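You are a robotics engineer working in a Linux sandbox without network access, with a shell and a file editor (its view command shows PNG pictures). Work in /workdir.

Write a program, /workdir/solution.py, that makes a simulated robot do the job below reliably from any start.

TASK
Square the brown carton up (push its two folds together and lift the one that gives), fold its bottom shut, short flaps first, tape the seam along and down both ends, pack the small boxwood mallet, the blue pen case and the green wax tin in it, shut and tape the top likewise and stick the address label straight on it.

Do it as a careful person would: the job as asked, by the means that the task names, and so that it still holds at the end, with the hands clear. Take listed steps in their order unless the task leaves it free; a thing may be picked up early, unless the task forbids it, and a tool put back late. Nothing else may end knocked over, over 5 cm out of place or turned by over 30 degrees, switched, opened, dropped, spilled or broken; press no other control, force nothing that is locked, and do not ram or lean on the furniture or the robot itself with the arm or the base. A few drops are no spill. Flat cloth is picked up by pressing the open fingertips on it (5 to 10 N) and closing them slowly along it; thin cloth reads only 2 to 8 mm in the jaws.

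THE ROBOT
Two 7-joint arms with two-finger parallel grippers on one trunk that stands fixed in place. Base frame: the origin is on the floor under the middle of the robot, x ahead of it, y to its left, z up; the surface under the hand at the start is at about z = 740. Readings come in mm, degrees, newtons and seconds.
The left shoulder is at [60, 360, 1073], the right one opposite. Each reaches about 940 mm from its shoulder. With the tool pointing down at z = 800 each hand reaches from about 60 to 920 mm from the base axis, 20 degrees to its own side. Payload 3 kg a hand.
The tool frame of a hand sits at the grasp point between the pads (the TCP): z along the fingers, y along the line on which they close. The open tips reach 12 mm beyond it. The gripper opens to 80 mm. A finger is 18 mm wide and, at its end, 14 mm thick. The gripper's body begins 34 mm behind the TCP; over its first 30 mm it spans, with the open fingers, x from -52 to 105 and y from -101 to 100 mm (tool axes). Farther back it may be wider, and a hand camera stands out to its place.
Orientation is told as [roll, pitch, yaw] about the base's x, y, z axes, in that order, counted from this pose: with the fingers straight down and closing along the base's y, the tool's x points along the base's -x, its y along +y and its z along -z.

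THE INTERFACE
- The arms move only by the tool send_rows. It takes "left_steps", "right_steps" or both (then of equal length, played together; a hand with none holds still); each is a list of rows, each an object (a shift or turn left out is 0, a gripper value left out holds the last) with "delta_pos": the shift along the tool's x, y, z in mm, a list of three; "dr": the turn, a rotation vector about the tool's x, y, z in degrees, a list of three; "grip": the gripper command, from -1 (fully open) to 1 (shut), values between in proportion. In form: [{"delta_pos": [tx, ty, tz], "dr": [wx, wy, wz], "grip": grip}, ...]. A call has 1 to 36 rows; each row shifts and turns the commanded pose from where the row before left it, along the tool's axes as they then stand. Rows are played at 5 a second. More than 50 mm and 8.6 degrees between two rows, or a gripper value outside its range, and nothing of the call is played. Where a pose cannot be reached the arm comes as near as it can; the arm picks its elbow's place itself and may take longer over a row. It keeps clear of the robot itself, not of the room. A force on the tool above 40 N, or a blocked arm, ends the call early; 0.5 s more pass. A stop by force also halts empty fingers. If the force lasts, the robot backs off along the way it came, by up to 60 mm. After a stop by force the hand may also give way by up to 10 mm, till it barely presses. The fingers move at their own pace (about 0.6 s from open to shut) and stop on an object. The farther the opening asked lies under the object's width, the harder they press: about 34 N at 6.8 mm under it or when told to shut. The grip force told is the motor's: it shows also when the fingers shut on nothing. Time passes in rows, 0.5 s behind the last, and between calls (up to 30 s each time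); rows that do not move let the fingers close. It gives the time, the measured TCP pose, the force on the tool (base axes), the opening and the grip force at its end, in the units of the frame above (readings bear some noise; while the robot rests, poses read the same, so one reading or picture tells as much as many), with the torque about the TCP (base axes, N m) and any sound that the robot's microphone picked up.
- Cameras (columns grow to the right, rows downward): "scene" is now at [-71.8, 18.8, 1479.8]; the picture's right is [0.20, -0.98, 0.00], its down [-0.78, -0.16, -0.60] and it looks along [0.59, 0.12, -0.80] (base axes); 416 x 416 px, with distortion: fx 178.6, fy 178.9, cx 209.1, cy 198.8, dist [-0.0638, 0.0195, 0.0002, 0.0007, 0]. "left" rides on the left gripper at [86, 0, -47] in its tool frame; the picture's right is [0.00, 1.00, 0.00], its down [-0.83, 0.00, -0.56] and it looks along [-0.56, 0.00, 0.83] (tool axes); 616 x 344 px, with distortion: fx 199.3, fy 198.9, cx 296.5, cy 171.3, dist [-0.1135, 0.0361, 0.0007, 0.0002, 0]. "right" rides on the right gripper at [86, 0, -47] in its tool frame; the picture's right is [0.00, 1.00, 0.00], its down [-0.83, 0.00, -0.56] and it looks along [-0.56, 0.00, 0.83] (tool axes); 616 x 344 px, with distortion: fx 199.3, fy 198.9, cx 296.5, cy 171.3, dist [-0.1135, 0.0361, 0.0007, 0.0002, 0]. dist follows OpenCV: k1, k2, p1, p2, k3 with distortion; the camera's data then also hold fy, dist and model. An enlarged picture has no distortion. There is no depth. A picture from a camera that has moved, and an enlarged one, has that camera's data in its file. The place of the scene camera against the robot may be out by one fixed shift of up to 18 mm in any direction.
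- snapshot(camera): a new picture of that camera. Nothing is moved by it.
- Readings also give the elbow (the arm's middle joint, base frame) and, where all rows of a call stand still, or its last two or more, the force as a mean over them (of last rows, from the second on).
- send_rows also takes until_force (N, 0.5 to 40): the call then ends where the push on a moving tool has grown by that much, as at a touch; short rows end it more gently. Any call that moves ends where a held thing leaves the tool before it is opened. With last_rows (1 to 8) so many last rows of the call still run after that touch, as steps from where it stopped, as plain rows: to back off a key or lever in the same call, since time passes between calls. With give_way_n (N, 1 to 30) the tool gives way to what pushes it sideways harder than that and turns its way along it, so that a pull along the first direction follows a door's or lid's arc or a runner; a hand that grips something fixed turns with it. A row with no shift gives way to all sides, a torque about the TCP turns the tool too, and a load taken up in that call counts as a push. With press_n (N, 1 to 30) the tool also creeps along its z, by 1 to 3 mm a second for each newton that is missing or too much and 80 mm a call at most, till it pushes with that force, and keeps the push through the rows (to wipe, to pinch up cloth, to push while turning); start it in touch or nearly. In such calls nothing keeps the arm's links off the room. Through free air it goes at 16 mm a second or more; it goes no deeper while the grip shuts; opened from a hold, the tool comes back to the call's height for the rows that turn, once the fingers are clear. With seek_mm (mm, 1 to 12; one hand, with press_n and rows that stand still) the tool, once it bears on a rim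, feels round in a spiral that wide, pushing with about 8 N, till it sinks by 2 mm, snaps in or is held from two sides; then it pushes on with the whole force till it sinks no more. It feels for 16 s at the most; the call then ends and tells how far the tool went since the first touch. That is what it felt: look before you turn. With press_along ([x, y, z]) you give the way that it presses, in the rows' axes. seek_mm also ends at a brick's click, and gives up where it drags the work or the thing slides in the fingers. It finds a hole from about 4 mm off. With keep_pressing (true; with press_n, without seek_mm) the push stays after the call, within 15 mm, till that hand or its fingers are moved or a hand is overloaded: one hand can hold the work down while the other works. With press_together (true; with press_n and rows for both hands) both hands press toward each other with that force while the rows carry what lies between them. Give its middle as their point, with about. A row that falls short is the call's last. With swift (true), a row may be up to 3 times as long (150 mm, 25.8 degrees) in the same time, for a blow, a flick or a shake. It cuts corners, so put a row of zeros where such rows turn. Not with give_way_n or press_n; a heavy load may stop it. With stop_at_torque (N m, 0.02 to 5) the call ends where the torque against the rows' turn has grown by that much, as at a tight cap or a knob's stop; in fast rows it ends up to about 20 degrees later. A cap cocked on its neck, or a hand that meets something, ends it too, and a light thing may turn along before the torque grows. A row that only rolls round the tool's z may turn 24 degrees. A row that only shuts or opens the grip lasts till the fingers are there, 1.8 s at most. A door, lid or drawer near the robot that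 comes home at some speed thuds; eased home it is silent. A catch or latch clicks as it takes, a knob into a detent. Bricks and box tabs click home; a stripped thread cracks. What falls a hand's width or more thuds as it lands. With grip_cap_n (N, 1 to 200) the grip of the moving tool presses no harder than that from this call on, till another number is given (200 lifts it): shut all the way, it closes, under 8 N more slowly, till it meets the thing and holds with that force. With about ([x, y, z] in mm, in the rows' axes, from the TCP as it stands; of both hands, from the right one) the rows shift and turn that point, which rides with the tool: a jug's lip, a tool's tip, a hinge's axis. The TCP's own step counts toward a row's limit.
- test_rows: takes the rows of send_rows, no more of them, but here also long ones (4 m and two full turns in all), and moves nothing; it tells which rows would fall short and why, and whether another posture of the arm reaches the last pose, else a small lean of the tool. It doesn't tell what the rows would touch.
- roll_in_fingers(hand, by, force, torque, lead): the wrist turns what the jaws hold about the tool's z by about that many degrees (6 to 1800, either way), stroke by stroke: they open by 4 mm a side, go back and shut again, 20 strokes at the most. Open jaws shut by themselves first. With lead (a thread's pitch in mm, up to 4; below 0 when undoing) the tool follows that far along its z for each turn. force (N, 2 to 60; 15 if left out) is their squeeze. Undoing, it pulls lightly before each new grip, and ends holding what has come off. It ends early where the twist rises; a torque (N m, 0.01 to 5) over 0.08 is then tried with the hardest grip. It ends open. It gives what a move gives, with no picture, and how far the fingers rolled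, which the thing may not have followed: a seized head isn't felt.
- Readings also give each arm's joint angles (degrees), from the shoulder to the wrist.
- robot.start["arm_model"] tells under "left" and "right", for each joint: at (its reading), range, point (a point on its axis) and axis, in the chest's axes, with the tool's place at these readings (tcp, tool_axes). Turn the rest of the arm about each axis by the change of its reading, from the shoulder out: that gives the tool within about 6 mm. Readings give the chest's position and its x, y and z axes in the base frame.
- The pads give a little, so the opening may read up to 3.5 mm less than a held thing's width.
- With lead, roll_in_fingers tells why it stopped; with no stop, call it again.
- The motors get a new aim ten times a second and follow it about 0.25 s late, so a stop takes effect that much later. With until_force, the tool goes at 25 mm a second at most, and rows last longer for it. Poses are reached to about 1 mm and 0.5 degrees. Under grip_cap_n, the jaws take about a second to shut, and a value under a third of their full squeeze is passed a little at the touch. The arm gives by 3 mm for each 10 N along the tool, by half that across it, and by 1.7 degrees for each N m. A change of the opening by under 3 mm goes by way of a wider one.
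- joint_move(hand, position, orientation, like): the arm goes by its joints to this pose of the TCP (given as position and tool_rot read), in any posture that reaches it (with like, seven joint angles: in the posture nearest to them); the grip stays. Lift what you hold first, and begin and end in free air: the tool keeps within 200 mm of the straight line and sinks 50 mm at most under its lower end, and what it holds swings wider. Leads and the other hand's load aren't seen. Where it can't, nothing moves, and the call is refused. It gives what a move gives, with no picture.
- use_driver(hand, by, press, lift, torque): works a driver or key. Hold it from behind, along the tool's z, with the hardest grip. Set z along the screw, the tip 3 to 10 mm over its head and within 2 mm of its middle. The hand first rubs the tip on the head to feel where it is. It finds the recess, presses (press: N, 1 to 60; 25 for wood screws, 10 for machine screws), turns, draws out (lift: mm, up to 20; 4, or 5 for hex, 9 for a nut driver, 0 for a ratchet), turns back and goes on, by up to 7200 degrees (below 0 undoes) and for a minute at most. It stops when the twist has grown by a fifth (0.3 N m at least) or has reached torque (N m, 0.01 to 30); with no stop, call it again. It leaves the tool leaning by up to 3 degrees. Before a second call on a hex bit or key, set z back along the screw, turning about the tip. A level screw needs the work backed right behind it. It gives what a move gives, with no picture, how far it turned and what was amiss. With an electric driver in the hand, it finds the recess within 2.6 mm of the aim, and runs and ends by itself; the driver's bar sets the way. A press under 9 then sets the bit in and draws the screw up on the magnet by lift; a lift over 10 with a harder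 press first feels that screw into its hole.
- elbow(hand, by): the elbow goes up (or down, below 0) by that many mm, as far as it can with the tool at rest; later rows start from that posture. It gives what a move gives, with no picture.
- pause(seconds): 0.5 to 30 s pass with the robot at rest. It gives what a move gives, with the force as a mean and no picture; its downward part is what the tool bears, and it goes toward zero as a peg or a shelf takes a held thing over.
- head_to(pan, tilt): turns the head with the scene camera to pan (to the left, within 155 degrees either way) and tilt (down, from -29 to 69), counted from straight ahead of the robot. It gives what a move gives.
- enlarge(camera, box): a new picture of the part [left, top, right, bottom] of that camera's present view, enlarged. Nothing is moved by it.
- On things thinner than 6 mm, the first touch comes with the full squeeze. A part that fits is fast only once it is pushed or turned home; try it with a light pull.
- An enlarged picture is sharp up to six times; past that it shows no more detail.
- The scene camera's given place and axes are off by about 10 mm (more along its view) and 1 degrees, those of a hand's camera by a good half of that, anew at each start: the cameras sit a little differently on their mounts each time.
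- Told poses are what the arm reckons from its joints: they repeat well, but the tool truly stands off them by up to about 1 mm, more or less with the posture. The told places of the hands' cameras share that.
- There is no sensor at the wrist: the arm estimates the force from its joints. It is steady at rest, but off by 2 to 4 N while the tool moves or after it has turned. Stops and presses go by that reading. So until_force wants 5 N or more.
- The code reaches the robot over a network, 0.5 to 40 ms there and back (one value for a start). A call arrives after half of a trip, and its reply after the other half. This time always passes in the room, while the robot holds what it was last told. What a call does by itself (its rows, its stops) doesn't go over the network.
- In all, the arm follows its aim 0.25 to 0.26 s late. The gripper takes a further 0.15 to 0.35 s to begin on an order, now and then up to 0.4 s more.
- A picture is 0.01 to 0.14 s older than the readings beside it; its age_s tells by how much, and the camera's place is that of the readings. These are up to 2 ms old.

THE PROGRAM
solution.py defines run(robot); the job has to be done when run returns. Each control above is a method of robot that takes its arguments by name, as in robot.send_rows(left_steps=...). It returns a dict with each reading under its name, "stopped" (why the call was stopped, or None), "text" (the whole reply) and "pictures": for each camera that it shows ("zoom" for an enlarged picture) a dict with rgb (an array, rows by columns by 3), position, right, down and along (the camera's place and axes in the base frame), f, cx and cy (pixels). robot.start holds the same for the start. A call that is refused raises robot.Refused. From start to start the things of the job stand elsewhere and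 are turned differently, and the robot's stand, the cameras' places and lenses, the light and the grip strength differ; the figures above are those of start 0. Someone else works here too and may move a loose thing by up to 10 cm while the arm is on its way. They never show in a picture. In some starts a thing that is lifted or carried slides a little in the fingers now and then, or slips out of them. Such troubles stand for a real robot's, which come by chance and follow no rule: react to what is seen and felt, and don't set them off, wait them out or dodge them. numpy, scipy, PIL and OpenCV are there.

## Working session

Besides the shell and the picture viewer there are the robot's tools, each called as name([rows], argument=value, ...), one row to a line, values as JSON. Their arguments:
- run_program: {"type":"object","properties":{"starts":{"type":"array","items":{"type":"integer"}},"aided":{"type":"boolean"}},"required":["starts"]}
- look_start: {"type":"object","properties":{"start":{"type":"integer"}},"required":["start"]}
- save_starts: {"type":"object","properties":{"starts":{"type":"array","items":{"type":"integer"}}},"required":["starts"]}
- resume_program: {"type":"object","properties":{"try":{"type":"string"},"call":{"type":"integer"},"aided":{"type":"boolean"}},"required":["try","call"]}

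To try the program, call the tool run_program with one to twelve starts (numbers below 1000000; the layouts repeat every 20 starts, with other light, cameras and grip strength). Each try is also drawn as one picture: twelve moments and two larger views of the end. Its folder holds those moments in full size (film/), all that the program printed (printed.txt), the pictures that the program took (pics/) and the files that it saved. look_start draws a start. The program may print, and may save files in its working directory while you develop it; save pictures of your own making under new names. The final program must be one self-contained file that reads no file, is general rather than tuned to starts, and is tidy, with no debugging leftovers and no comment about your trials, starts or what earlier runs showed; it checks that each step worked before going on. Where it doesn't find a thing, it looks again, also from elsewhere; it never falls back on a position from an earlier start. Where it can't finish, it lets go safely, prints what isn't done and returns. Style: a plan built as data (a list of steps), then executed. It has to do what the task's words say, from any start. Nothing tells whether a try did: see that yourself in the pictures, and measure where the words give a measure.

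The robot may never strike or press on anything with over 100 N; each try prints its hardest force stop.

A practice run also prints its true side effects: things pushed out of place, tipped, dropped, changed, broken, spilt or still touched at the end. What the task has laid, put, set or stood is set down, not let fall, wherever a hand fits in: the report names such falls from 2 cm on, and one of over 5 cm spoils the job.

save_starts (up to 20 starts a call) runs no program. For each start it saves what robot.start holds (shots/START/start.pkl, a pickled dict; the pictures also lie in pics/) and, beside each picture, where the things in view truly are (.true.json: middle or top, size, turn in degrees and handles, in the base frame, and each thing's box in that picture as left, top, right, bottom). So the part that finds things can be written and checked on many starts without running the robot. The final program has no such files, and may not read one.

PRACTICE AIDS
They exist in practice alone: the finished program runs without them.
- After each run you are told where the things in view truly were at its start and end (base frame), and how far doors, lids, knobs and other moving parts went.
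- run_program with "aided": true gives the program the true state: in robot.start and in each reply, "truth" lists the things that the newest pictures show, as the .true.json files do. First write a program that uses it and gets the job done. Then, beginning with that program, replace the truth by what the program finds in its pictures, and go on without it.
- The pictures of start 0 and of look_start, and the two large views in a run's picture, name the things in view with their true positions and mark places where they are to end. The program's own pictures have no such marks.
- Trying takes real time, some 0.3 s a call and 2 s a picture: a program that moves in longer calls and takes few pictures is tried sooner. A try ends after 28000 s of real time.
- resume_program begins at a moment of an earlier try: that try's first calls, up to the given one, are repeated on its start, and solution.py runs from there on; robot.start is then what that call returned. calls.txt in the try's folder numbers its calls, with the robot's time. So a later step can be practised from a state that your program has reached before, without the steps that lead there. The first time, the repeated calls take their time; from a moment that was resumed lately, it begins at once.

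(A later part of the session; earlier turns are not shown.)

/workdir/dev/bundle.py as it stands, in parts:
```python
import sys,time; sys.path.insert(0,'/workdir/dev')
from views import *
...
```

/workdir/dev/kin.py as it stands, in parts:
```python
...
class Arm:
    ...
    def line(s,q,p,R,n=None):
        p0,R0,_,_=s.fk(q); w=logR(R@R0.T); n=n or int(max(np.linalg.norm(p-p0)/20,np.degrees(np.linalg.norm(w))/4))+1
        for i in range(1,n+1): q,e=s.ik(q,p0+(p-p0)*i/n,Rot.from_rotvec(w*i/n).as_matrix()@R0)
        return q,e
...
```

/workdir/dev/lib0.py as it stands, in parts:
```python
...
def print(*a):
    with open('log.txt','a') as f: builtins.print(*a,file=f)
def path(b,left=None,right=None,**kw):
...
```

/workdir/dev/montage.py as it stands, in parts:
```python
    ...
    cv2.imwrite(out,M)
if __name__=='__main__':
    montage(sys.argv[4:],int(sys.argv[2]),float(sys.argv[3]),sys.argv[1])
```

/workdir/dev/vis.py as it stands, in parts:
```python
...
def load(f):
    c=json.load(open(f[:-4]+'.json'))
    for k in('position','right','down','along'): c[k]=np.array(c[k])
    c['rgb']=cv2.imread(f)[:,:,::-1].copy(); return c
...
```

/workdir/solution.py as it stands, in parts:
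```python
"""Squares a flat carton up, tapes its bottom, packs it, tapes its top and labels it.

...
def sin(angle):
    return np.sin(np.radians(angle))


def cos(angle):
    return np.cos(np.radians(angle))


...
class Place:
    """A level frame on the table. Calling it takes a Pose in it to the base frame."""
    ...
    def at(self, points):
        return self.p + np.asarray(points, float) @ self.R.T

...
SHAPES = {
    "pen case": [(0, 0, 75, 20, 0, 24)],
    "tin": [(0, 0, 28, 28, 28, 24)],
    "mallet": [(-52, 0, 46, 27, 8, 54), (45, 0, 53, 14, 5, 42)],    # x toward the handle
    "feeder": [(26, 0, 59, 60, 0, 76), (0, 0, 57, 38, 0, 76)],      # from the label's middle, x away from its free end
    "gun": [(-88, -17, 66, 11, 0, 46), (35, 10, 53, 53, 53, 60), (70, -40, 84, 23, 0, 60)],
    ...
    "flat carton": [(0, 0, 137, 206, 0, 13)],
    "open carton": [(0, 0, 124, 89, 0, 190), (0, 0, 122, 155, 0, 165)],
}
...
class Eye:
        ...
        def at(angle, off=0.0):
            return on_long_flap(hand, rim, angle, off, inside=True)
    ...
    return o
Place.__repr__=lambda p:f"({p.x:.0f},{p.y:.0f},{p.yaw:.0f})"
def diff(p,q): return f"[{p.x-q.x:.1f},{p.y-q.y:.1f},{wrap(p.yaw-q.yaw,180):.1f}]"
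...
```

run_program(starts=[10,11,12,13,14,15,16,17,18,19], aided=true)

```text
start 10: the program ran to its end; ended at 17 s after 17 calls; force stops 0; side effects: none; picture: runs/053_start10/film.png
truly, at the start (base frame, mm): small boxwood mallet middle [481.0, 267.0, 765.0], turned 6.0 degrees; brown carton inside top [564.0, 3.0, 828.0], turned -108.0 degrees; blue pen case middle [679.0, 175.0, 752.0], turned -178.0 degrees; green wax tin middle [629.0, 290.0, 752.0], turned 8.0 degrees; address label middle [831.0, 202.0, 815.0], turned -117.0 degrees; brown carton back wall middle [554.0, -172.0, 752.0], turned to 178.0 degrees (shut 90.0, open 0.0); brown carton back bottom flap middle [465.0, -143.0, 752.0], turned to 0.0 degrees (shut 90.0, open 0.0); brown carton back top flap middle [643.0, -201.0, 752.0], turned to 0.0 degrees (shut 90.0, open 0.0); brown carton front bottom flap middle [518.0, 19.0, 742.0], turned to 0.0 degrees (shut 90.0, open 0.0); brown carton left wall middle [618.0, 23.0, 749.0], turned to 2.0 degrees (shut 90.0, open 0.0); brown carton front top flap middle [696.0, -40.0, 742.0], turned to 0.0 degrees (shut 90.0, open 0.0); brown carton left bottom flap middle [532.0, 51.0, 749.0], turned to 0.0 degrees (shut 90.0, open 0.0); brown carton left top flap middle [703.0, -5.0, 749.0], turned to 0.0 degrees (shut 90.0, open 0.0); blue tape gun middle [660.0, -397.0, 769.0], turned 22.0 degrees
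truly, at the end (base frame, mm): small boxwood mallet middle [481.0, 267.0, 765.0], turned 6.0 degrees; brown carton inside top [564.0, 3.0, 828.0], turned -108.0 degrees; blue pen case middle [679.0, 175.0, 752.0], turned -178.0 degrees; green wax tin middle [629.0, 290.0, 752.0], turned 8.0 degrees; address label middle [831.0, 202.0, 815.0], turned -117.0 degrees; brown carton back bottom flap middle [465.0, -143.0, 752.0], turned to 0.0 degrees (shut 90.0, open 0.0); brown carton back wall middle [554.0, -172.0, 752.0], turned to 178.0 degrees (shut 90.0, open 0.0); blue tape gun middle [660.0, -397.0, 769.0], turned 22.0 degrees
truly, parts that move: brown carton back wall turns from 90 (shut) to 0 (open) degrees: 178 at the start, 178 to 178 on the way, 178 at the end; brown carton back bottom flap turns from 90 (shut) to 0 (open) degrees: 0 at the start, 0 to 0 on the way, 0 at the end; brown carton back top flap turns from 90 (shut) to 0 (open) degrees: 0 at the start, 0 to 0 on the way, 0 at the end; brown carton front bottom flap turns from 90 (shut) to 0 (open) degrees: 0 at the start, 0 to 0 on the way, 0 at the end; brown carton left wall turns from 90 (shut) to 0 (open) degrees: 2 at the start, 2 to 2 on the way, 2 at the end; brown carton front top flap turns from 90 (shut) to 0 (open) degrees: 0 at the start, 0 to 0 on the way, 0 at the end; brown carton left bottom flap turns from 90 (shut) to 0 (open) degrees: 0 at the start, 0 to 0 on the way, 0 at the end; brown carton left top flap turns from 90 (shut) to 0 (open) degrees: 0 at the start, 0 to 0 on the way, 0 at the end

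start 11: the program ran to its end; ended at 20 s after 17 calls; force stops 0; side effects: none; picture: runs/053_start11/film.png
truly, at the start (base frame, mm): brown carton middle [417.0, -1.0, 742.0], turned -81.0 degrees; small boxwood mallet middle [282.0, 280.0, 765.0], turned -1.0 degrees; brown carton inside top [373.0, -8.0, 828.0], turned -81.0 degrees; blue pen case middle [441.0, 261.0, 752.0], turned -120.0 degrees; green wax tin middle [628.0, 94.0, 752.0], turned 176.0 degrees; address label middle [563.0, 295.0, 815.0], turned -108.0 degrees; leaflet middle [782.0, -177.0, 873.0], turned -85.0 degrees; brown carton back top flap middle [536.0, -155.0, 752.0], turned to 0.0 degrees (shut 90.0, open 0.0); brown carton front top flap middle [510.0, 13.0, 742.0], turned to 0.0 degrees (shut 90.0, open 0.0); brown carton left top flap middle [501.0, 47.0, 749.0], turned to 0.0 degrees (shut 90.0, open 0.0); label feeder middle [587.0, 287.0, 777.0], turned -108.0 degrees; brown carton back wall middle [443.0, -169.0, 752.0], turned to 178.0 degrees (shut 90.0, open 0.0); brown carton left wall middle [412.0, 33.0, 749.0], turned to 2.0 degrees (shut 90.0, open 0.0); brown carton back bottom flap middle [350.0, -184.0, 752.0], turned to 0.0 degrees (shut 90.0, open 0.0); brown carton front bottom flap middle [325.0, -16.0, 742.0], turned to 0.0 degrees (shut 90.0, open 0.0); brown carton left bottom flap middle [323.0, 20.0, 749.0], turned to 0.0 degrees (shut 90.0, open 0.0)
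truly, at the end (base frame, mm): brown carton middle [417.0, -1.0, 742.0], turned -81.0 degrees; small boxwood mallet middle [282.0, 280.0, 765.0], turned -1.0 degrees; brown carton inside top [373.0, -8.0, 828.0], turned -81.0 degrees; blue pen case middle [441.0, 261.0, 752.0], turned -120.0 degrees; green wax tin middle [628.0, 94.0, 752.0], turned 176.0 degrees; address label middle [563.0, 295.0, 815.0], turned -108.0 degrees; blue tape gun middle [460.0, -405.0, 769.0], turned 15.0 degrees; label feeder middle [587.0, 287.0, 777.0], turned -108.0 degrees; brown carton back bottom flap middle [350.0, -184.0, 752.0], turned to 0.0 degrees (shut 90.0, open 0.0); brown carton back wall middle [443.0, -169.0, 752.0], turned to 178.0 degrees (shut 90.0, open 0.0); brown carton back top flap middle [536.0, -155.0, 752.0], turned to 0.0 degrees (shut 90.0, open 0.0)
truly, parts that move: brown carton back top flap turns from 90 (shut) to 0 (open) degrees: 0 at the start, 0 to 0 on the way, 0 at the end; brown carton front top flap turns from 90 (shut) to 0 (open) degrees: 0 at the start, 0 to 0 on the way, 0 at the end; brown carton left top flap turns from 90 (shut) to 0 (open) degrees: 0 at the start, 0 to 0 on the way, 0 at the end; brown carton back wall turns from 90 (shut) to 0 (open) degrees: 178 at the start, 178 to 178 on the way, 178 at the end; brown carton left wall turns from 90 (shut) to 0 (open) degrees: 2 at the start, 2 to 2 on the way, 2 at the end; brown carton back bottom flap turns from 90 (shut) to 0 (open) degrees: 0 at the start, 0 to 0 on the way, 0 at the end; brown carton front bottom flap turns from 90 (shut) to 0 (open) degrees: 0 at the start, 0 to 0 on the way, 0 at the end; brown carton left bottom flap turns from 90 (shut) to 0 (open)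 degrees: 0 at the start, 0 to 0 on the way, 0 at the end

start 12: the program ran to its end; ended at 18 s after 17 calls; force stops 0; side effects: none; picture: runs/053_start12/film.png
truly, at the start (base frame, mm): small boxwood mallet middle [377.0, 236.0, 765.0], turned -4.0 degrees; brown carton inside top [569.0, 72.0, 828.0], turned -119.0 degrees; blue pen case middle [574.0, 365.0, 752.0], turned -95.0 degrees; green wax tin middle [484.0, 268.0, 752.0], turned -110.0 degrees; address label middle [683.0, 290.0, 815.0], turned -112.0 degrees; brown carton back wall middle [527.0, -98.0, 752.0], turned to 178.0 degrees (shut 90.0, open 0.0); label feeder middle [707.0, 280.0, 777.0], turned -112.0 degrees; brown carton left wall middle [625.0, 82.0, 749.0], turned to 2.0 degrees (shut 90.0, open 0.0); brown carton back bottom flap middle [445.0, -53.0, 752.0], turned to 0.0 degrees (shut 90.0, open 0.0); brown carton back top flap middle [610.0, -143.0, 752.0], turned to 0.0 degrees (shut 90.0, open 0.0); brown carton left bottom flap middle [546.0, 125.0, 749.0], turned to 0.0 degrees (shut 90.0, open 0.0); brown carton front bottom flap middle [526.0, 96.0, 742.0], turned to 0.0 degrees (shut 90.0, open 0.0); brown carton front top flap middle [691.0, 6.0, 742.0], turned to 0.0 degrees (shut 90.0, open 0.0); brown carton left top flap middle [704.0, 39.0, 749.0], turned to 0.0 degrees (shut 90.0, open 0.0)
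truly, at the end (base frame, mm): small boxwood mallet middle [377.0, 236.0, 765.0], turned -4.0 degrees; brown carton inside top [569.0, 72.0, 828.0], turned -119.0 degrees; blue pen case middle [574.0, 365.0, 752.0], turned -95.0 degrees; green wax tin middle [484.0, 268.0, 752.0], turned -110.0 degrees; address label middle [683.0, 290.0, 815.0], turned -112.0 degrees; blue tape gun middle [509.0, -364.0, 769.0], turned 5.0 degrees
truly, parts that move: brown carton back wall turns from 90 (shut) to 0 (open) degrees: 178 at the start, 178 to 178 on the way, 178 at the end; brown carton left wall turns from 90 (shut) to 0 (open) degrees: 2 at the start, 2 to 2 on the way, 2 at the end; brown carton back bottom flap turns from 90 (shut) to 0 (open) degrees: 0 at the start, 0 to 0 on the way, 0 at the end; brown carton back top flap turns from 90 (shut) to 0 (open) degrees: 0 at the start, 0 to 0 on the way, 0 at the end; brown carton left bottom flap turns from 90 (shut) to 0 (open) degrees: 0 at the start, 0 to 0 on the way, 0 at the end; brown carton front bottom flap turns from 90 (shut) to 0 (open) degrees: 0 at the start, 0 to 0 on the way, 0 at the end; brown carton front top flap turns from 90 (shut) to 0 (open) degrees: 0 at the start, 0 to 0 on the way, 0 at the end; brown carton left top flap turns from 90 (shut) to 0 (open) degrees: 0 at the start, 0 to 0 on the way, 0 at the end

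start 13: the program ran to its end; ended at 17 s after 17 calls; force stops 0; side effects: none; picture: runs/053_start13/film.png
truly, at the start (base frame, mm): brown carton middle [410.0, -5.0, 742.0], turned -90.0 degrees; small boxwood mallet middle [299.0, 252.0, 765.0], turned 0.0 degrees; brown carton inside top [365.0, -5.0, 828.0], turned -90.0 degrees; blue pen case middle [440.0, 347.0, 752.0], turned 157.0 degrees; green wax tin middle [459.0, 177.0, 752.0], turned 18.0 degrees; address label middle [570.0, 235.0, 815.0], turned -90.0 degrees; brown carton left wall middle [410.0, 30.0, 749.0], turned to 2.0 degrees (shut 90.0, open 0.0); label feeder middle [596.0, 235.0, 777.0], turned -90.0 degrees; brown carton back wall middle [410.0, -175.0, 752.0], turned to 178.0 degrees (shut 90.0, open 0.0); brown carton left bottom flap middle [320.0, 30.0, 749.0], turned to 0.0 degrees (shut 90.0, open 0.0); brown carton front bottom flap middle [316.0, -5.0, 742.0], turned to 0.0 degrees (shut 90.0, open 0.0); brown carton left top flap middle [500.0, 30.0, 749.0], turned to 0.0 degrees (shut 90.0, open 0.0); brown carton front top flap middle [504.0, -5.0, 742.0], turned to 0.0 degrees (shut 90.0, open 0.0); brown carton back bottom flap middle [316.0, -175.0, 752.0], turned to 0.0 degrees (shut 90.0, open 0.0); brown carton back top flap middle [504.0, -175.0, 752.0], turned to 0.0 degrees (shut 90.0, open 0.0)
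truly, at the end (base frame, mm): brown carton middle [410.0, -5.0, 742.0], turned -90.0 degrees; small boxwood mallet middle [299.0, 252.0, 765.0], turned 0.0 degrees; brown carton inside top [365.0, -5.0, 828.0], turned -90.0 degrees; blue pen case middle [440.0, 347.0, 752.0], turned 157.0 degrees; green wax tin middle [459.0, 177.0, 752.0], turned 18.0 degrees; address label middle [570.0, 235.0, 815.0], turned -90.0 degrees; blue tape gun middle [419.0, -416.0, 769.0], turned 10.0 degrees; label feeder middle [596.0, 235.0, 777.0], turned -90.0 degrees; brown carton back wall middle [410.0, -175.0, 752.0], turned to 178.0 degrees (shut 90.0, open 0.0); brown carton back top flap middle [504.0, -175.0, 752.0], turned to 0.0 degrees (shut 90.0, open 0.0); brown carton back bottom flap middle [316.0, -175.0, 752.0], turned to 0.0 degrees (shut 90.0, open 0.0)
truly, parts that move: brown carton left wall turns from 90 (shut) to 0 (open) degrees: 2 at the start, 2 to 2 on the way, 2 at the end; brown carton back wall turns from 90 (shut) to 0 (open) degrees: 178 at the start, 178 to 178 on the way, 178 at the end; brown carton left bottom flap turns from 90 (shut) to 0 (open) degrees: 0 at the start, 0 to 0 on the way, 0 at the end; brown carton front bottom flap turns from 90 (shut) to 0 (open) degrees: 0 at the start, 0 to 0 on the way, 0 at the end; brown carton left top flap turns from 90 (shut) to 0 (open) degrees: 0 at the start, 0 to 0 on the way, 0 at the end; brown carton front top flap turns from 90 (shut) to 0 (open) degrees: 0 at the start, 0 to 0 on the way, 0 at the end; brown carton back bottom flap turns from 90 (shut) to 0 (open) degrees: 0 at the start, 0 to 0 on the way, 0 at the end; brown carton back top flap turns from 90 (shut) to 0 (open) degrees: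 0 at the start, 0 to 0 on the way, 0 at the end

start 14: the program ran to its end; ended at 18 s after 17 calls; force stops 0; side effects: none; picture: runs/053_start14/film.png
truly, at the start (base frame, mm): brown carton middle [610.0, -5.0, 742.0], turned -90.0 degrees; small boxwood mallet middle [499.0, 253.0, 765.0], turned 0.0 degrees; brown carton inside top [565.0, -5.0, 828.0], turned -90.0 degrees; blue pen case middle [633.0, 305.0, 752.0], turned -24.0 degrees; green wax tin middle [627.0, 183.0, 752.0], turned -28.0 degrees; address label middle [770.0, 235.0, 815.0], turned -90.0 degrees; brown carton front bottom flap middle [516.0, -5.0, 742.0], turned to 0.0 degrees (shut 90.0, open 0.0); brown carton back bottom flap middle [516.0, -175.0, 752.0], turned to 0.0 degrees (shut 90.0, open 0.0); brown carton left bottom flap middle [520.0, 30.0, 749.0], turned to 0.0 degrees (shut 90.0, open 0.0); brown carton back wall middle [610.0, -175.0, 752.0], turned to 178.0 degrees (shut 90.0, open 0.0); brown carton left wall middle [610.0, 30.0, 749.0], turned to 2.0 degrees (shut 90.0, open 0.0); brown carton front top flap middle [704.0, -5.0, 742.0], turned to 0.0 degrees (shut 90.0, open 0.0); brown carton left top flap middle [700.0, 30.0, 749.0], turned to 0.0 degrees (shut 90.0, open 0.0); brown carton back top flap middle [704.0, -175.0, 752.0], turned to 0.0 degrees (shut 90.0, open 0.0); blue tape gun middle [619.0, -416.0, 769.0], turned 10.0 degrees
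truly, at the end (base frame, mm): brown carton middle [610.0, -5.0, 742.0], turned -90.0 degrees; small boxwood mallet middle [499.0, 253.0, 765.0], turned 0.0 degrees; brown carton inside top [565.0, -5.0, 828.0], turned -90.0 degrees; blue pen case middle [633.0, 305.0, 752.0], turned -24.0 degrees; green wax tin middle [627.0, 183.0, 752.0], turned -28.0 degrees; address label middle [770.0, 235.0, 815.0], turned -90.0 degrees; brown carton back bottom flap middle [516.0, -175.0, 752.0], turned to 0.0 degrees (shut 90.0, open 0.0); blue tape gun middle [619.0, -416.0, 769.0], turned 10.0 degrees; brown carton back wall middle [610.0, -175.0, 752.0], turned to 178.0 degrees (shut 90.0, open 0.0)
truly, parts that move: brown carton front bottom flap turns from 90 (shut) to 0 (open) degrees: 0 at the start, 0 to 0 on the way, 0 at the end; brown carton back bottom flap turns from 90 (shut) to 0 (open) degrees: 0 at the start, 0 to 0 on the way, 0 at the end; brown carton left bottom flap turns from 90 (shut) to 0 (open) degrees: 0 at the start, 0 to 0 on the way, 0 at the end; brown carton back wall turns from 90 (shut) to 0 (open) degrees: 178 at the start, 178 to 178 on the way, 178 at the end; brown carton left wall turns from 90 (shut) to 0 (open) degrees: 2 at the start, 2 to 2 on the way, 2 at the end; brown carton front top flap turns from 90 (shut) to 0 (open) degrees: 0 at the start, 0 to 0 on the way, 0 at the end; brown carton left top flap turns from 90 (shut) to 0 (open) degrees: 0 at the start, 0 to 0 on the way, 0 at the end; brown carton back top flap turns from 90 (shut) to 0 (open) degrees: 0 at the start, 0 to 0 on the way, 0 at the end

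start 15: the program ran to its end; ended at 18 s after 17 calls; force stops 0; side effects: none; picture: runs/053_start15/film.png
truly, at the start (base frame, mm): brown carton middle [455.0, 51.0, 742.0], turned -98.0 degrees; small boxwood mallet middle [314.0, 295.0, 765.0], turned -3.0 degrees; brown carton inside top [411.0, 58.0, 828.0], turned -98.0 degrees; blue pen case middle [496.0, 273.0, 752.0], turned -108.0 degrees; green wax tin middle [397.0, 250.0, 752.0], turned -85.0 degrees; address label middle [590.0, 333.0, 815.0], turned -86.0 degrees; label feeder middle [616.0, 334.0, 777.0], turned -86.0 degrees; brown carton left top flap middle [549.0, 73.0, 749.0], turned to 0.0 degrees (shut 90.0, open 0.0); brown carton front top flap middle [548.0, 38.0, 742.0], turned to 0.0 degrees (shut 90.0, open 0.0); brown carton left wall middle [460.0, 86.0, 749.0], turned to 2.0 degrees (shut 90.0, open 0.0); brown carton back top flap middle [523.0, -130.0, 752.0], turned to 0.0 degrees (shut 90.0, open 0.0); brown carton back wall middle [430.0, -117.0, 752.0], turned to 178.0 degrees (shut 90.0, open 0.0); brown carton left bottom flap middle [371.0, 99.0, 749.0], turned to 0.0 degrees (shut 90.0, open 0.0); leaflet middle [736.0, -277.0, 873.0], turned -90.0 degrees; brown carton front bottom flap middle [362.0, 65.0, 742.0], turned to 0.0 degrees (shut 90.0, open 0.0)
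truly, at the end (base frame, mm): brown carton middle [455.0, 51.0, 742.0], turned -98.0 degrees; small boxwood mallet middle [314.0, 295.0, 765.0], turned -3.0 degrees; brown carton inside top [411.0, 58.0, 828.0], turned -98.0 degrees; blue pen case middle [496.0, 273.0, 752.0], turned -108.0 degrees; green wax tin middle [397.0, 250.0, 752.0], turned -85.0 degrees; address label middle [590.0, 333.0, 815.0], turned -86.0 degrees; blue tape gun middle [434.0, -393.0, 769.0], turned -9.0 degrees; label feeder middle [616.0, 334.0, 777.0], turned -86.0 degrees; leaflet middle [736.0, -277.0, 873.0], turned -90.0 degrees; brown carton back wall middle [430.0, -117.0, 752.0], turned to 178.0 degrees (shut 90.0, open 0.0); brown carton back top flap middle [523.0, -130.0, 752.0], turned to 0.0 degrees (shut 90.0, open 0.0)
truly, parts that move: brown carton left top flap turns from 90 (shut) to 0 (open) degrees: 0 at the start, 0 to 0 on the way, 0 at the end; brown carton front top flap turns from 90 (shut) to 0 (open) degrees: 0 at the start, 0 to 0 on the way, 0 at the end; brown carton left wall turns from 90 (shut) to 0 (open) degrees: 2 at the start, 2 to 2 on the way, 2 at the end; brown carton back top flap turns from 90 (shut) to 0 (open) degrees: 0 at the start, 0 to 0 on the way, 0 at the end; brown carton back wall turns from 90 (shut) to 0 (open) degrees: 178 at the start, 178 to 178 on the way, 178 at the end; brown carton left bottom flap turns from 90 (shut) to 0 (open) degrees: 0 at the start, 0 to 0 on the way, 0 at the end; brown carton front bottom flap turns from 90 (shut) to 0 (open) degrees: 0 at the start, 0 to 0 on the way, 0 at the end; brown carton back bottom flap turns from 90 (shut) to 0 (open) degrees: 0 at the start, 0 to 0 on the way, 0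 at the end

start 16: the program ran to its end; ended at 17 s after 17 calls; force stops 0; side effects: none; picture: runs/053_start16/film.png
truly, at the start (base frame, mm): brown carton middle [410.0, -16.0, 742.0], turned -82.0 degrees; small boxwood mallet middle [403.0, 283.0, 765.0], turned 1.0 degrees; brown carton inside top [366.0, -22.0, 828.0], turned -82.0 degrees; blue pen case middle [633.0, 259.0, 752.0], turned -95.0 degrees; green wax tin middle [624.0, 107.0, 752.0], turned -59.0 degrees; address label middle [720.0, 212.0, 815.0], turned -89.0 degrees; brown carton back top flap middle [527.0, -171.0, 752.0], turned to 0.0 degrees (shut 90.0, open 0.0); brown carton back wall middle [434.0, -184.0, 752.0], turned to 178.0 degrees (shut 90.0, open 0.0); brown carton front top flap middle [503.0, -3.0, 742.0], turned to 0.0 degrees (shut 90.0, open 0.0); blue tape gun middle [559.0, -390.0, 769.0], turned 12.0 degrees; brown carton left top flap middle [494.0, 32.0, 749.0], turned to 0.0 degrees (shut 90.0, open 0.0); brown carton left wall middle [405.0, 19.0, 749.0], turned to 2.0 degrees (shut 90.0, open 0.0); leaflet middle [874.0, -378.0, 873.0], turned -82.0 degrees; brown carton back bottom flap middle [341.0, -197.0, 752.0], turned to 0.0 degrees (shut 90.0, open 0.0); label feeder middle [746.0, 213.0, 777.0], turned -89.0 degrees; brown carton front bottom flap middle [317.0, -29.0, 742.0], turned to 0.0 degrees (shut 90.0, open 0.0)
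truly, at the end (base frame, mm): brown carton middle [410.0, -16.0, 742.0], turned -82.0 degrees; small boxwood mallet middle [403.0, 283.0, 765.0], turned 1.0 degrees; brown carton inside top [366.0, -22.0, 828.0], turned -82.0 degrees; blue pen case middle [633.0, 259.0, 752.0], turned -95.0 degrees; green wax tin middle [624.0, 107.0, 752.0], turned -59.0 degrees; address label middle [720.0, 212.0, 815.0], turned -89.0 degrees; blue tape gun middle [559.0, -390.0, 769.0], turned 12.0 degrees; brown carton back wall middle [434.0, -184.0, 752.0], turned to 178.0 degrees (shut 90.0, open 0.0); brown carton back bottom flap middle [341.0, -197.0, 752.0], turned to 0.0 degrees (shut 90.0, open 0.0); brown carton back top flap middle [527.0, -171.0, 752.0], turned to 0.0 degrees (shut 90.0, open 0.0)
truly, parts that move: brown carton back top flap turns from 90 (shut) to 0 (open) degrees: 0 at the start, 0 to 0 on the way, 0 at the end; brown carton back wall turns from 90 (shut) to 0 (open) degrees: 178 at the start, 178 to 178 on the way, 178 at the end; brown carton front top flap turns from 90 (shut) to 0 (open) degrees: 0 at the start, 0 to 0 on the way, 0 at the end; brown carton left top flap turns from 90 (shut) to 0 (open) degrees: 0 at the start, 0 to 0 on the way, 0 at the end; brown carton left wall turns from 90 (shut) to 0 (open) degrees: 2 at the start, 2 to 2 on the way, 2 at the end; brown carton back bottom flap turns from 90 (shut) to 0 (open) degrees: 0 at the start, 0 to 0 on the way, 0 at the end; brown carton front bottom flap turns from 90 (shut) to 0 (open) degrees: 0 at the start, 0 to 0 on the way, 0 at the end; brown carton left bottom flap turns from 90 (shut) to 0 (open) degrees: 0 at the start, 0 to 0 on the way, 0 at the end

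start 17: the program ran to its end; ended at 17 s after 17 calls; force stops 0; side effects: none; picture: runs/053_start17/film.png
truly, at the start (base frame, mm): brown carton middle [373.0, -42.0, 742.0], turned -76.0 degrees; small boxwood mallet middle [275.0, 289.0, 765.0], turned -2.0 degrees; brown carton inside top [330.0, -53.0, 828.0], turned -76.0 degrees; blue pen case middle [525.0, 211.0, 752.0], turned -97.0 degrees; green wax tin middle [372.0, 253.0, 752.0], turned 128.0 degrees; address label middle [624.0, 163.0, 815.0], turned -113.0 degrees; brown carton back top flap middle [505.0, -185.0, 752.0], turned to 0.0 degrees (shut 90.0, open 0.0); brown carton back wall middle [414.0, -207.0, 752.0], turned to 178.0 degrees (shut 90.0, open 0.0); brown carton front top flap middle [464.0, -20.0, 742.0], turned to 0.0 degrees (shut 90.0, open 0.0); label feeder middle [647.0, 153.0, 777.0], turned -113.0 degrees; brown carton left top flap middle [452.0, 14.0, 749.0], turned to 0.0 degrees (shut 90.0, open 0.0); brown carton back bottom flap middle [323.0, -229.0, 752.0], turned to 0.0 degrees (shut 90.0, open 0.0); brown carton left wall middle [365.0, -8.0, 749.0], turned to 2.0 degrees (shut 90.0, open 0.0); leaflet middle [780.0, -256.0, 873.0], turned -94.0 degrees; blue tape gun middle [478.0, -395.0, 769.0], turned 19.0 degrees; brown carton front bottom flap middle [282.0, -64.0, 742.0], turned to 0.0 degrees (shut 90.0, open 0.0)
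truly, at the end (base frame, mm): brown carton middle [373.0, -42.0, 742.0], turned -76.0 degrees; small boxwood mallet middle [275.0, 289.0, 765.0], turned -2.0 degrees; brown carton inside top [330.0, -53.0, 828.0], turned -76.0 degrees; blue pen case middle [525.0, 211.0, 752.0], turned -97.0 degrees; green wax tin middle [372.0, 253.0, 752.0], turned 128.0 degrees; address label middle [624.0, 163.0, 815.0], turned -113.0 degrees; blue tape gun middle [478.0, -395.0, 769.0], turned 19.0 degrees; brown carton back wall middle [414.0, -207.0, 752.0], turned to 178.0 degrees (shut 90.0, open 0.0); brown carton back bottom flap middle [323.0, -229.0, 752.0], turned to 0.0 degrees (shut 90.0, open 0.0); brown carton back top flap middle [505.0, -185.0, 752.0], turned to 0.0 degrees (shut 90.0, open 0.0)
truly, parts that move: brown carton back top flap turns from 90 (shut) to 0 (open) degrees: 0 at the start, 0 to 0 on the way, 0 at the end; brown carton back wall turns from 90 (shut) to 0 (open) degrees: 178 at the start, 178 to 178 on the way, 178 at the end; brown carton front top flap turns from 90 (shut) to 0 (open) degrees: 0 at the start, 0 to 0 on the way, 0 at the end; brown carton left top flap turns from 90 (shut) to 0 (open) degrees: 0 at the start, 0 to 0 on the way, 0 at the end; brown carton back bottom flap turns from 90 (shut) to 0 (open) degrees: 0 at the start, 0 to 0 on the way, 0 at the end; brown carton left wall turns from 90 (shut) to 0 (open) degrees: 2 at the start, 2 to 2 on the way, 2 at the end; brown carton front bottom flap turns from 90 (shut) to 0 (open) degrees: 0 at the start, 0 to 0 on the way, 0 at the end; brown carton left bottom flap turns from 90 (shut) to 0 (open) degrees: 0 at the start, 0 to 0 on the way, 0 at the end

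start 18: the program ran to its end; ended at 19 s after 17 calls; force stops 0; side effects: none; picture: runs/053_start18/film.png
truly, at the start (base frame, mm): brown carton middle [395.0, 67.0, 742.0], turned -69.0 degrees; small boxwood mallet middle [358.0, 316.0, 765.0], turned -1.0 degrees; brown carton inside top [354.0, 51.0, 828.0], turned -69.0 degrees; blue pen case middle [516.0, 366.0, 752.0], turned 171.0 degrees; green wax tin middle [466.0, 282.0, 752.0], turned 22.0 degrees; address label middle [656.0, 322.0, 815.0], turned -95.0 degrees; brown carton back top flap middle [544.0, -57.0, 752.0], turned to 0.0 degrees (shut 90.0, open 0.0); brown carton back wall middle [457.0, -91.0, 752.0], turned to 178.0 degrees (shut 90.0, open 0.0); label feeder middle [682.0, 320.0, 777.0], turned -95.0 degrees; brown carton front top flap middle [483.0, 101.0, 742.0], turned to 0.0 degrees (shut 90.0, open 0.0); brown carton left top flap middle [467.0, 132.0, 749.0], turned to 0.0 degrees (shut 90.0, open 0.0); brown carton left wall middle [383.0, 100.0, 749.0], turned to 2.0 degrees (shut 90.0, open 0.0); brown carton back bottom flap middle [369.0, -125.0, 752.0], turned to 0.0 degrees (shut 90.0, open 0.0); brown carton front bottom flap middle [308.0, 33.0, 742.0], turned to 0.0 degrees (shut 90.0, open 0.0); brown carton left bottom flap middle [299.0, 67.0, 749.0], turned to 0.0 degrees (shut 90.0, open 0.0)
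truly, at the end (base frame, mm): brown carton middle [395.0, 67.0, 742.0], turned -69.0 degrees; small boxwood mallet middle [358.0, 316.0, 765.0], turned -1.0 degrees; brown carton inside top [354.0, 51.0, 828.0], turned -69.0 degrees; blue pen case middle [516.0, 366.0, 752.0], turned 171.0 degrees; green wax tin middle [466.0, 282.0, 752.0], turned 22.0 degrees; address label middle [656.0, 322.0, 815.0], turned -95.0 degrees; blue tape gun middle [564.0, -318.0, 769.0], turned 12.0 degrees; brown carton left top flap middle [467.0, 132.0, 749.0], turned to 0.0 degrees (shut 90.0, open 0.0); brown carton back bottom flap middle [369.0, -125.0, 752.0], turned to 0.0 degrees (shut 90.0, open 0.0); label feeder middle [682.0, 320.0, 777.0], turned -95.0 degrees; brown carton left wall middle [383.0, 100.0, 749.0], turned to 2.0 degrees (shut 90.0, open 0.0)
truly, parts that move: brown carton back top flap turns from 90 (shut) to 0 (open) degrees: 0 at the start, 0 to 0 on the way, 0 at the end; brown carton back wall turns from 90 (shut) to 0 (open) degrees: 178 at the start, 178 to 178 on the way, 178 at the end; brown carton front top flap turns from 90 (shut) to 0 (open) degrees: 0 at the start, 0 to 0 on the way, 0 at the end; brown carton left top flap turns from 90 (shut) to 0 (open) degrees: 0 at the start, 0 to 0 on the way, 0 at the end; brown carton left wall turns from 90 (shut) to 0 (open) degrees: 2 at the start, 2 to 2 on the way, 2 at the end; brown carton back bottom flap turns from 90 (shut) to 0 (open) degrees: 0 at the start, 0 to 0 on the way, 0 at the end; brown carton front bottom flap turns from 90 (shut) to 0 (open) degrees: 0 at the start, 0 to 0 on the way, 0 at the end; brown carton left bottom flap turns from 90 (shut) to 0 (open) degrees: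 0 at the start, 0 to 0 on the way, 0 at the end

start 19: the program ran to its end; ended at 19 s after 17 calls; force stops 0; side effects: none; picture: runs/053_start19/film.png
truly, at the start (base frame, mm): brown carton middle [520.0, 6.0, 742.0], turned -72.0 degrees; small boxwood mallet middle [388.0, 268.0, 765.0], turned 6.0 degrees; brown carton inside top [478.0, -8.0, 828.0], turned -72.0 degrees; blue pen case middle [602.0, 282.0, 752.0], turned -88.0 degrees; green wax tin middle [509.0, 263.0, 752.0], turned 42.0 degrees; address label middle [696.0, 108.0, 815.0], turned -89.0 degrees; brown carton back top flap middle [663.0, -126.0, 752.0], turned to 0.0 degrees (shut 90.0, open 0.0); brown carton back wall middle [574.0, -155.0, 752.0], turned to 178.0 degrees (shut 90.0, open 0.0); leaflet middle [857.0, -205.0, 873.0], turned -93.0 degrees; brown carton front top flap middle [609.0, 36.0, 742.0], turned to 0.0 degrees (shut 90.0, open 0.0); brown carton back bottom flap middle [484.0, -184.0, 752.0], turned to 0.0 degrees (shut 90.0, open 0.0); brown carton left top flap middle [595.0, 68.0, 749.0], turned to 0.0 degrees (shut 90.0, open 0.0); label feeder middle [722.0, 108.0, 777.0], turned -89.0 degrees; brown carton left wall middle [509.0, 40.0, 749.0], turned to 2.0 degrees (shut 90.0, open 0.0); brown carton front bottom flap middle [431.0, -23.0, 742.0], turned to 0.0 degrees (shut 90.0, open 0.0); brown carton left bottom flap middle [424.0, 11.0, 749.0], turned to 0.0 degrees (shut 90.0, open 0.0)
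truly, at the end (base frame, mm): brown carton middle [520.0, 6.0, 742.0], turned -72.0 degrees; small boxwood mallet middle [388.0, 268.0, 765.0], turned 6.0 degrees; brown carton inside top [478.0, -8.0, 828.0], turned -72.0 degrees; blue pen case middle [602.0, 282.0, 752.0], turned -88.0 degrees; green wax tin middle [509.0, 263.0, 752.0], turned 42.0 degrees; address label middle [696.0, 108.0, 815.0], turned -89.0 degrees; blue tape gun middle [554.0, -412.0, 769.0], turned 12.0 degrees; brown carton back bottom flap middle [484.0, -184.0, 752.0], turned to 0.0 degrees (shut 90.0, open 0.0); brown carton back wall middle [574.0, -155.0, 752.0], turned to 178.0 degrees (shut 90.0, open 0.0)
truly, parts that move: brown carton back top flap turns from 90 (shut) to 0 (open) degrees: 0 at the start, 0 to 0 on the way, 0 at the end; brown carton back wall turns from 90 (shut) to 0 (open) degrees: 178 at the start, 178 to 178 on the way, 178 at the end; brown carton front top flap turns from 90 (shut) to 0 (open) degrees: 0 at the start, 0 to 0 on the way, 0 at the end; brown carton back bottom flap turns from 90 (shut) to 0 (open) degrees: 0 at the start, 0 to 0 on the way, 0 at the end; brown carton left top flap turns from 90 (shut) to 0 (open) degrees: 0 at the start, 0 to 0 on the way, 0 at the end; brown carton left wall turns from 90 (shut) to 0 (open) degrees: 2 at the start, 2 to 2 on the way, 2 at the end; brown carton front bottom flap turns from 90 (shut) to 0 (open) degrees: 0 at the start, 0 to 0 on the way, 0 at the end; brown carton left bottom flap turns from 90 (shut) to 0 (open) degrees: 0 at the start, 0 to 0 on the way, 0 at the end
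```

```bash
cd /workdir && for d in $(ls -d runs/05[23]_* | sort -V); do echo -n "${d##*start} "; grep RES $d/log.txt | sed 's/RES //' | python3 -c "
import sys,re
s=sys.stdin.read(); s=re.sub(r'(tin\[[^,]*,[^,]*),[^\]]*',r'\1',s)
print(s.split()[0],*[w[:3]+'%.1f'%max(abs(float(x)) for x in w[4:-1].split(',')) if '[' in w else w for w in s.split()[1:]])"; done
python3 - <<'E'
import json,glob
L={int(d.split('start')[-1]):json.load(open(d+'/things.json')) for d in glob.glob('runs/05[23]_*')}
json.dump([L[i] for i in range(20)],open('dev/things.json','w'))
E
cat > dev/plot.py <<'E'
import sys,json; sys.path[:0]=['/workdir','/workdir/dev']
from solution import *
Place.__repr__=lambda p:f"({p.x:.0f},{p.y:.0f},{p.yaw:.0f})"
LAY=[{k:Place(*v) for k,v in t.items()} for t in json.load(open('/workdir/dev/things.json'))]
S=.36
def px(P): P=np.atleast_2d(P); return np.c_[(600-P[:,1])*S,(1000-P[:,0])*S].round().astype(np.int32)
COL={'pen case':(200,60,0),'tin':(0,150,0),'mallet':(0,190,220),'feeder':(0,0,0),'gun':(255,120,0),'leaflet':(150,150,150),'flat carton':(70,120,180),'open carton':(0,0,255)}
def draw(im,name,p,col=None,fill=False):
    for x,y,a,b,r,h in SHAPES[name][:1 if name=='leaflet' else 9]:
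        pts=[(x+sx*(a-r)+r*cos(t),y+sy*(b-r)+r*sin(t),0) for k,(sx,sy) in enumerate(((1,1),(-1,1),(-1,-1),(1,-1))) for t in range(90*k,90*k+91,30)]
        cv2.polylines(im,[px(p.at(pts))],True,col or COL[name],1,cv2.LINE_AA)
def canvas(i,th):
    im=np.full((int(830*S),int(1180*S),3),255,np.uint8)
    for x in range(200,1001,100): cv2.line(im,*px([(x,600),(x,-600)]).tolist(),(235,235,235)); cv2.putText(im,str(x//100),px((x,598))[0].tolist(),0,.35,(0,0,0))
    for y in range(-500,501,100): cv2.line(im,*px([(100,y),(1000,y)]).tolist(),(235,235,235) if y else (200,200,200))
    t=th['table']; cv2.polylines(im,[px([(1000,t.y),(t.x,t.y),(t.x,-700)])],False,(0,0,0))
    for n,p in th.items():
        if n in SHAPES: draw(im,n,p)
    cv2.putText(im,str(i),(390,20),0,.6,(0,0,255),2); cv2.rectangle(im,(0,0),im.shape[1::-1],(0,0,0))
    return im
def save(ims,cols=4):
    ims=ims+[ims[0]*0]*(-len(ims)%cols); cv2.imwrite('/workdir/view/a.png',np.vstack([np.hstack(ims[i:i+cols]) for i in range(0,len(ims),cols)]))
if __name__=='__main__':
    ims=[]
    for i,th in enumerate(LAY):
        im=canvas(i,th); draw(im,'open carton',Place(545,-10)); ims.append(im)
    save(ims)
E
python3 dev/plot.py
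```

```text
0 (219,537,0) gun0.8 fee1.4 lea? pen1.0 tin0.7 mal1.4 fla1.7
1 (162,534,0) gun? fee2.7 lea? pen1.7 tin3.8 mal0.6 fla3.1
2 (219,633,0) gun0.4 fee0.7 lea? pen1.5 tin0.6 mal0.6 fla1.5
3 (270,534,0) gun0.8 fee0.8 lea? pen0.6 tin1.4 mal0.8 fla1.5
4 (417,534,0) gun? fee1.1 lea? pen1.3 tin0.6 mal1.9 fla2.1
5 (318,534,0) gun1.6 fee2.8 lea? pen703.4 tin1.9 mal1.7 fla1.7
6 (318,534,0) gun1.2 fee2.2 lea? pen1.9 tin1.7 mal1.5 fla3.6
7 (270,582,0) gun0.6 fee0.9 lea? pen0.3 tin0.4 mal0.5 fla0.6
8 (219,585,0) gun0.5 fee1.4 lea1.4 pen1.1 tin1.8 mal1.6 fla0.7
9 (162,534,0) gun? fee0.4 lea? pen0.7 tin0.6 mal0.8 fla1.6
10 (417,531,0) gun1.4 fee2.8 lea? pen0.7 tin1.7 mal1.6 fla1.0
11 (219,582,0) gun1.4 fee1.0 lea? pen0.4 tin1.0 mal0.9 fla1.5
12 (318,531,0) gun3.6 fee3.5 lea? pen2.3 tin1.1 mal1.1 fla2.9
13 (219,534,0) gun1.6 fee1.0 lea? pen1.1 tin0.7 mal0.8 fla1.9
14 (420,537,0) gun1.2 fee2.0 lea? pen1.7 tin1.4 mal1.3 fla0.8
15 (219,582,0) gun2.1 fee2.2 lea1.4 pen1.8 tin0.8 mal0.7 fla2.2
16 (162,534,0) gun0.5 fee2.4 lea? pen1.5 tin0.9 mal1.1 fla1.5
17 (219,531,0) gun3.3 fee4.3 lea? pen3.0 tin1.1 mal0.8 fla2.2
18 (267,585,0) gun0.8 fee1.1 lea? pen1.4 tin1.0 mal2.1 fla1.8
19 (318,534,0) gun1.6 fee1.8 lea? pen1.9 tin1.6 mal1.2 fla1.3
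```

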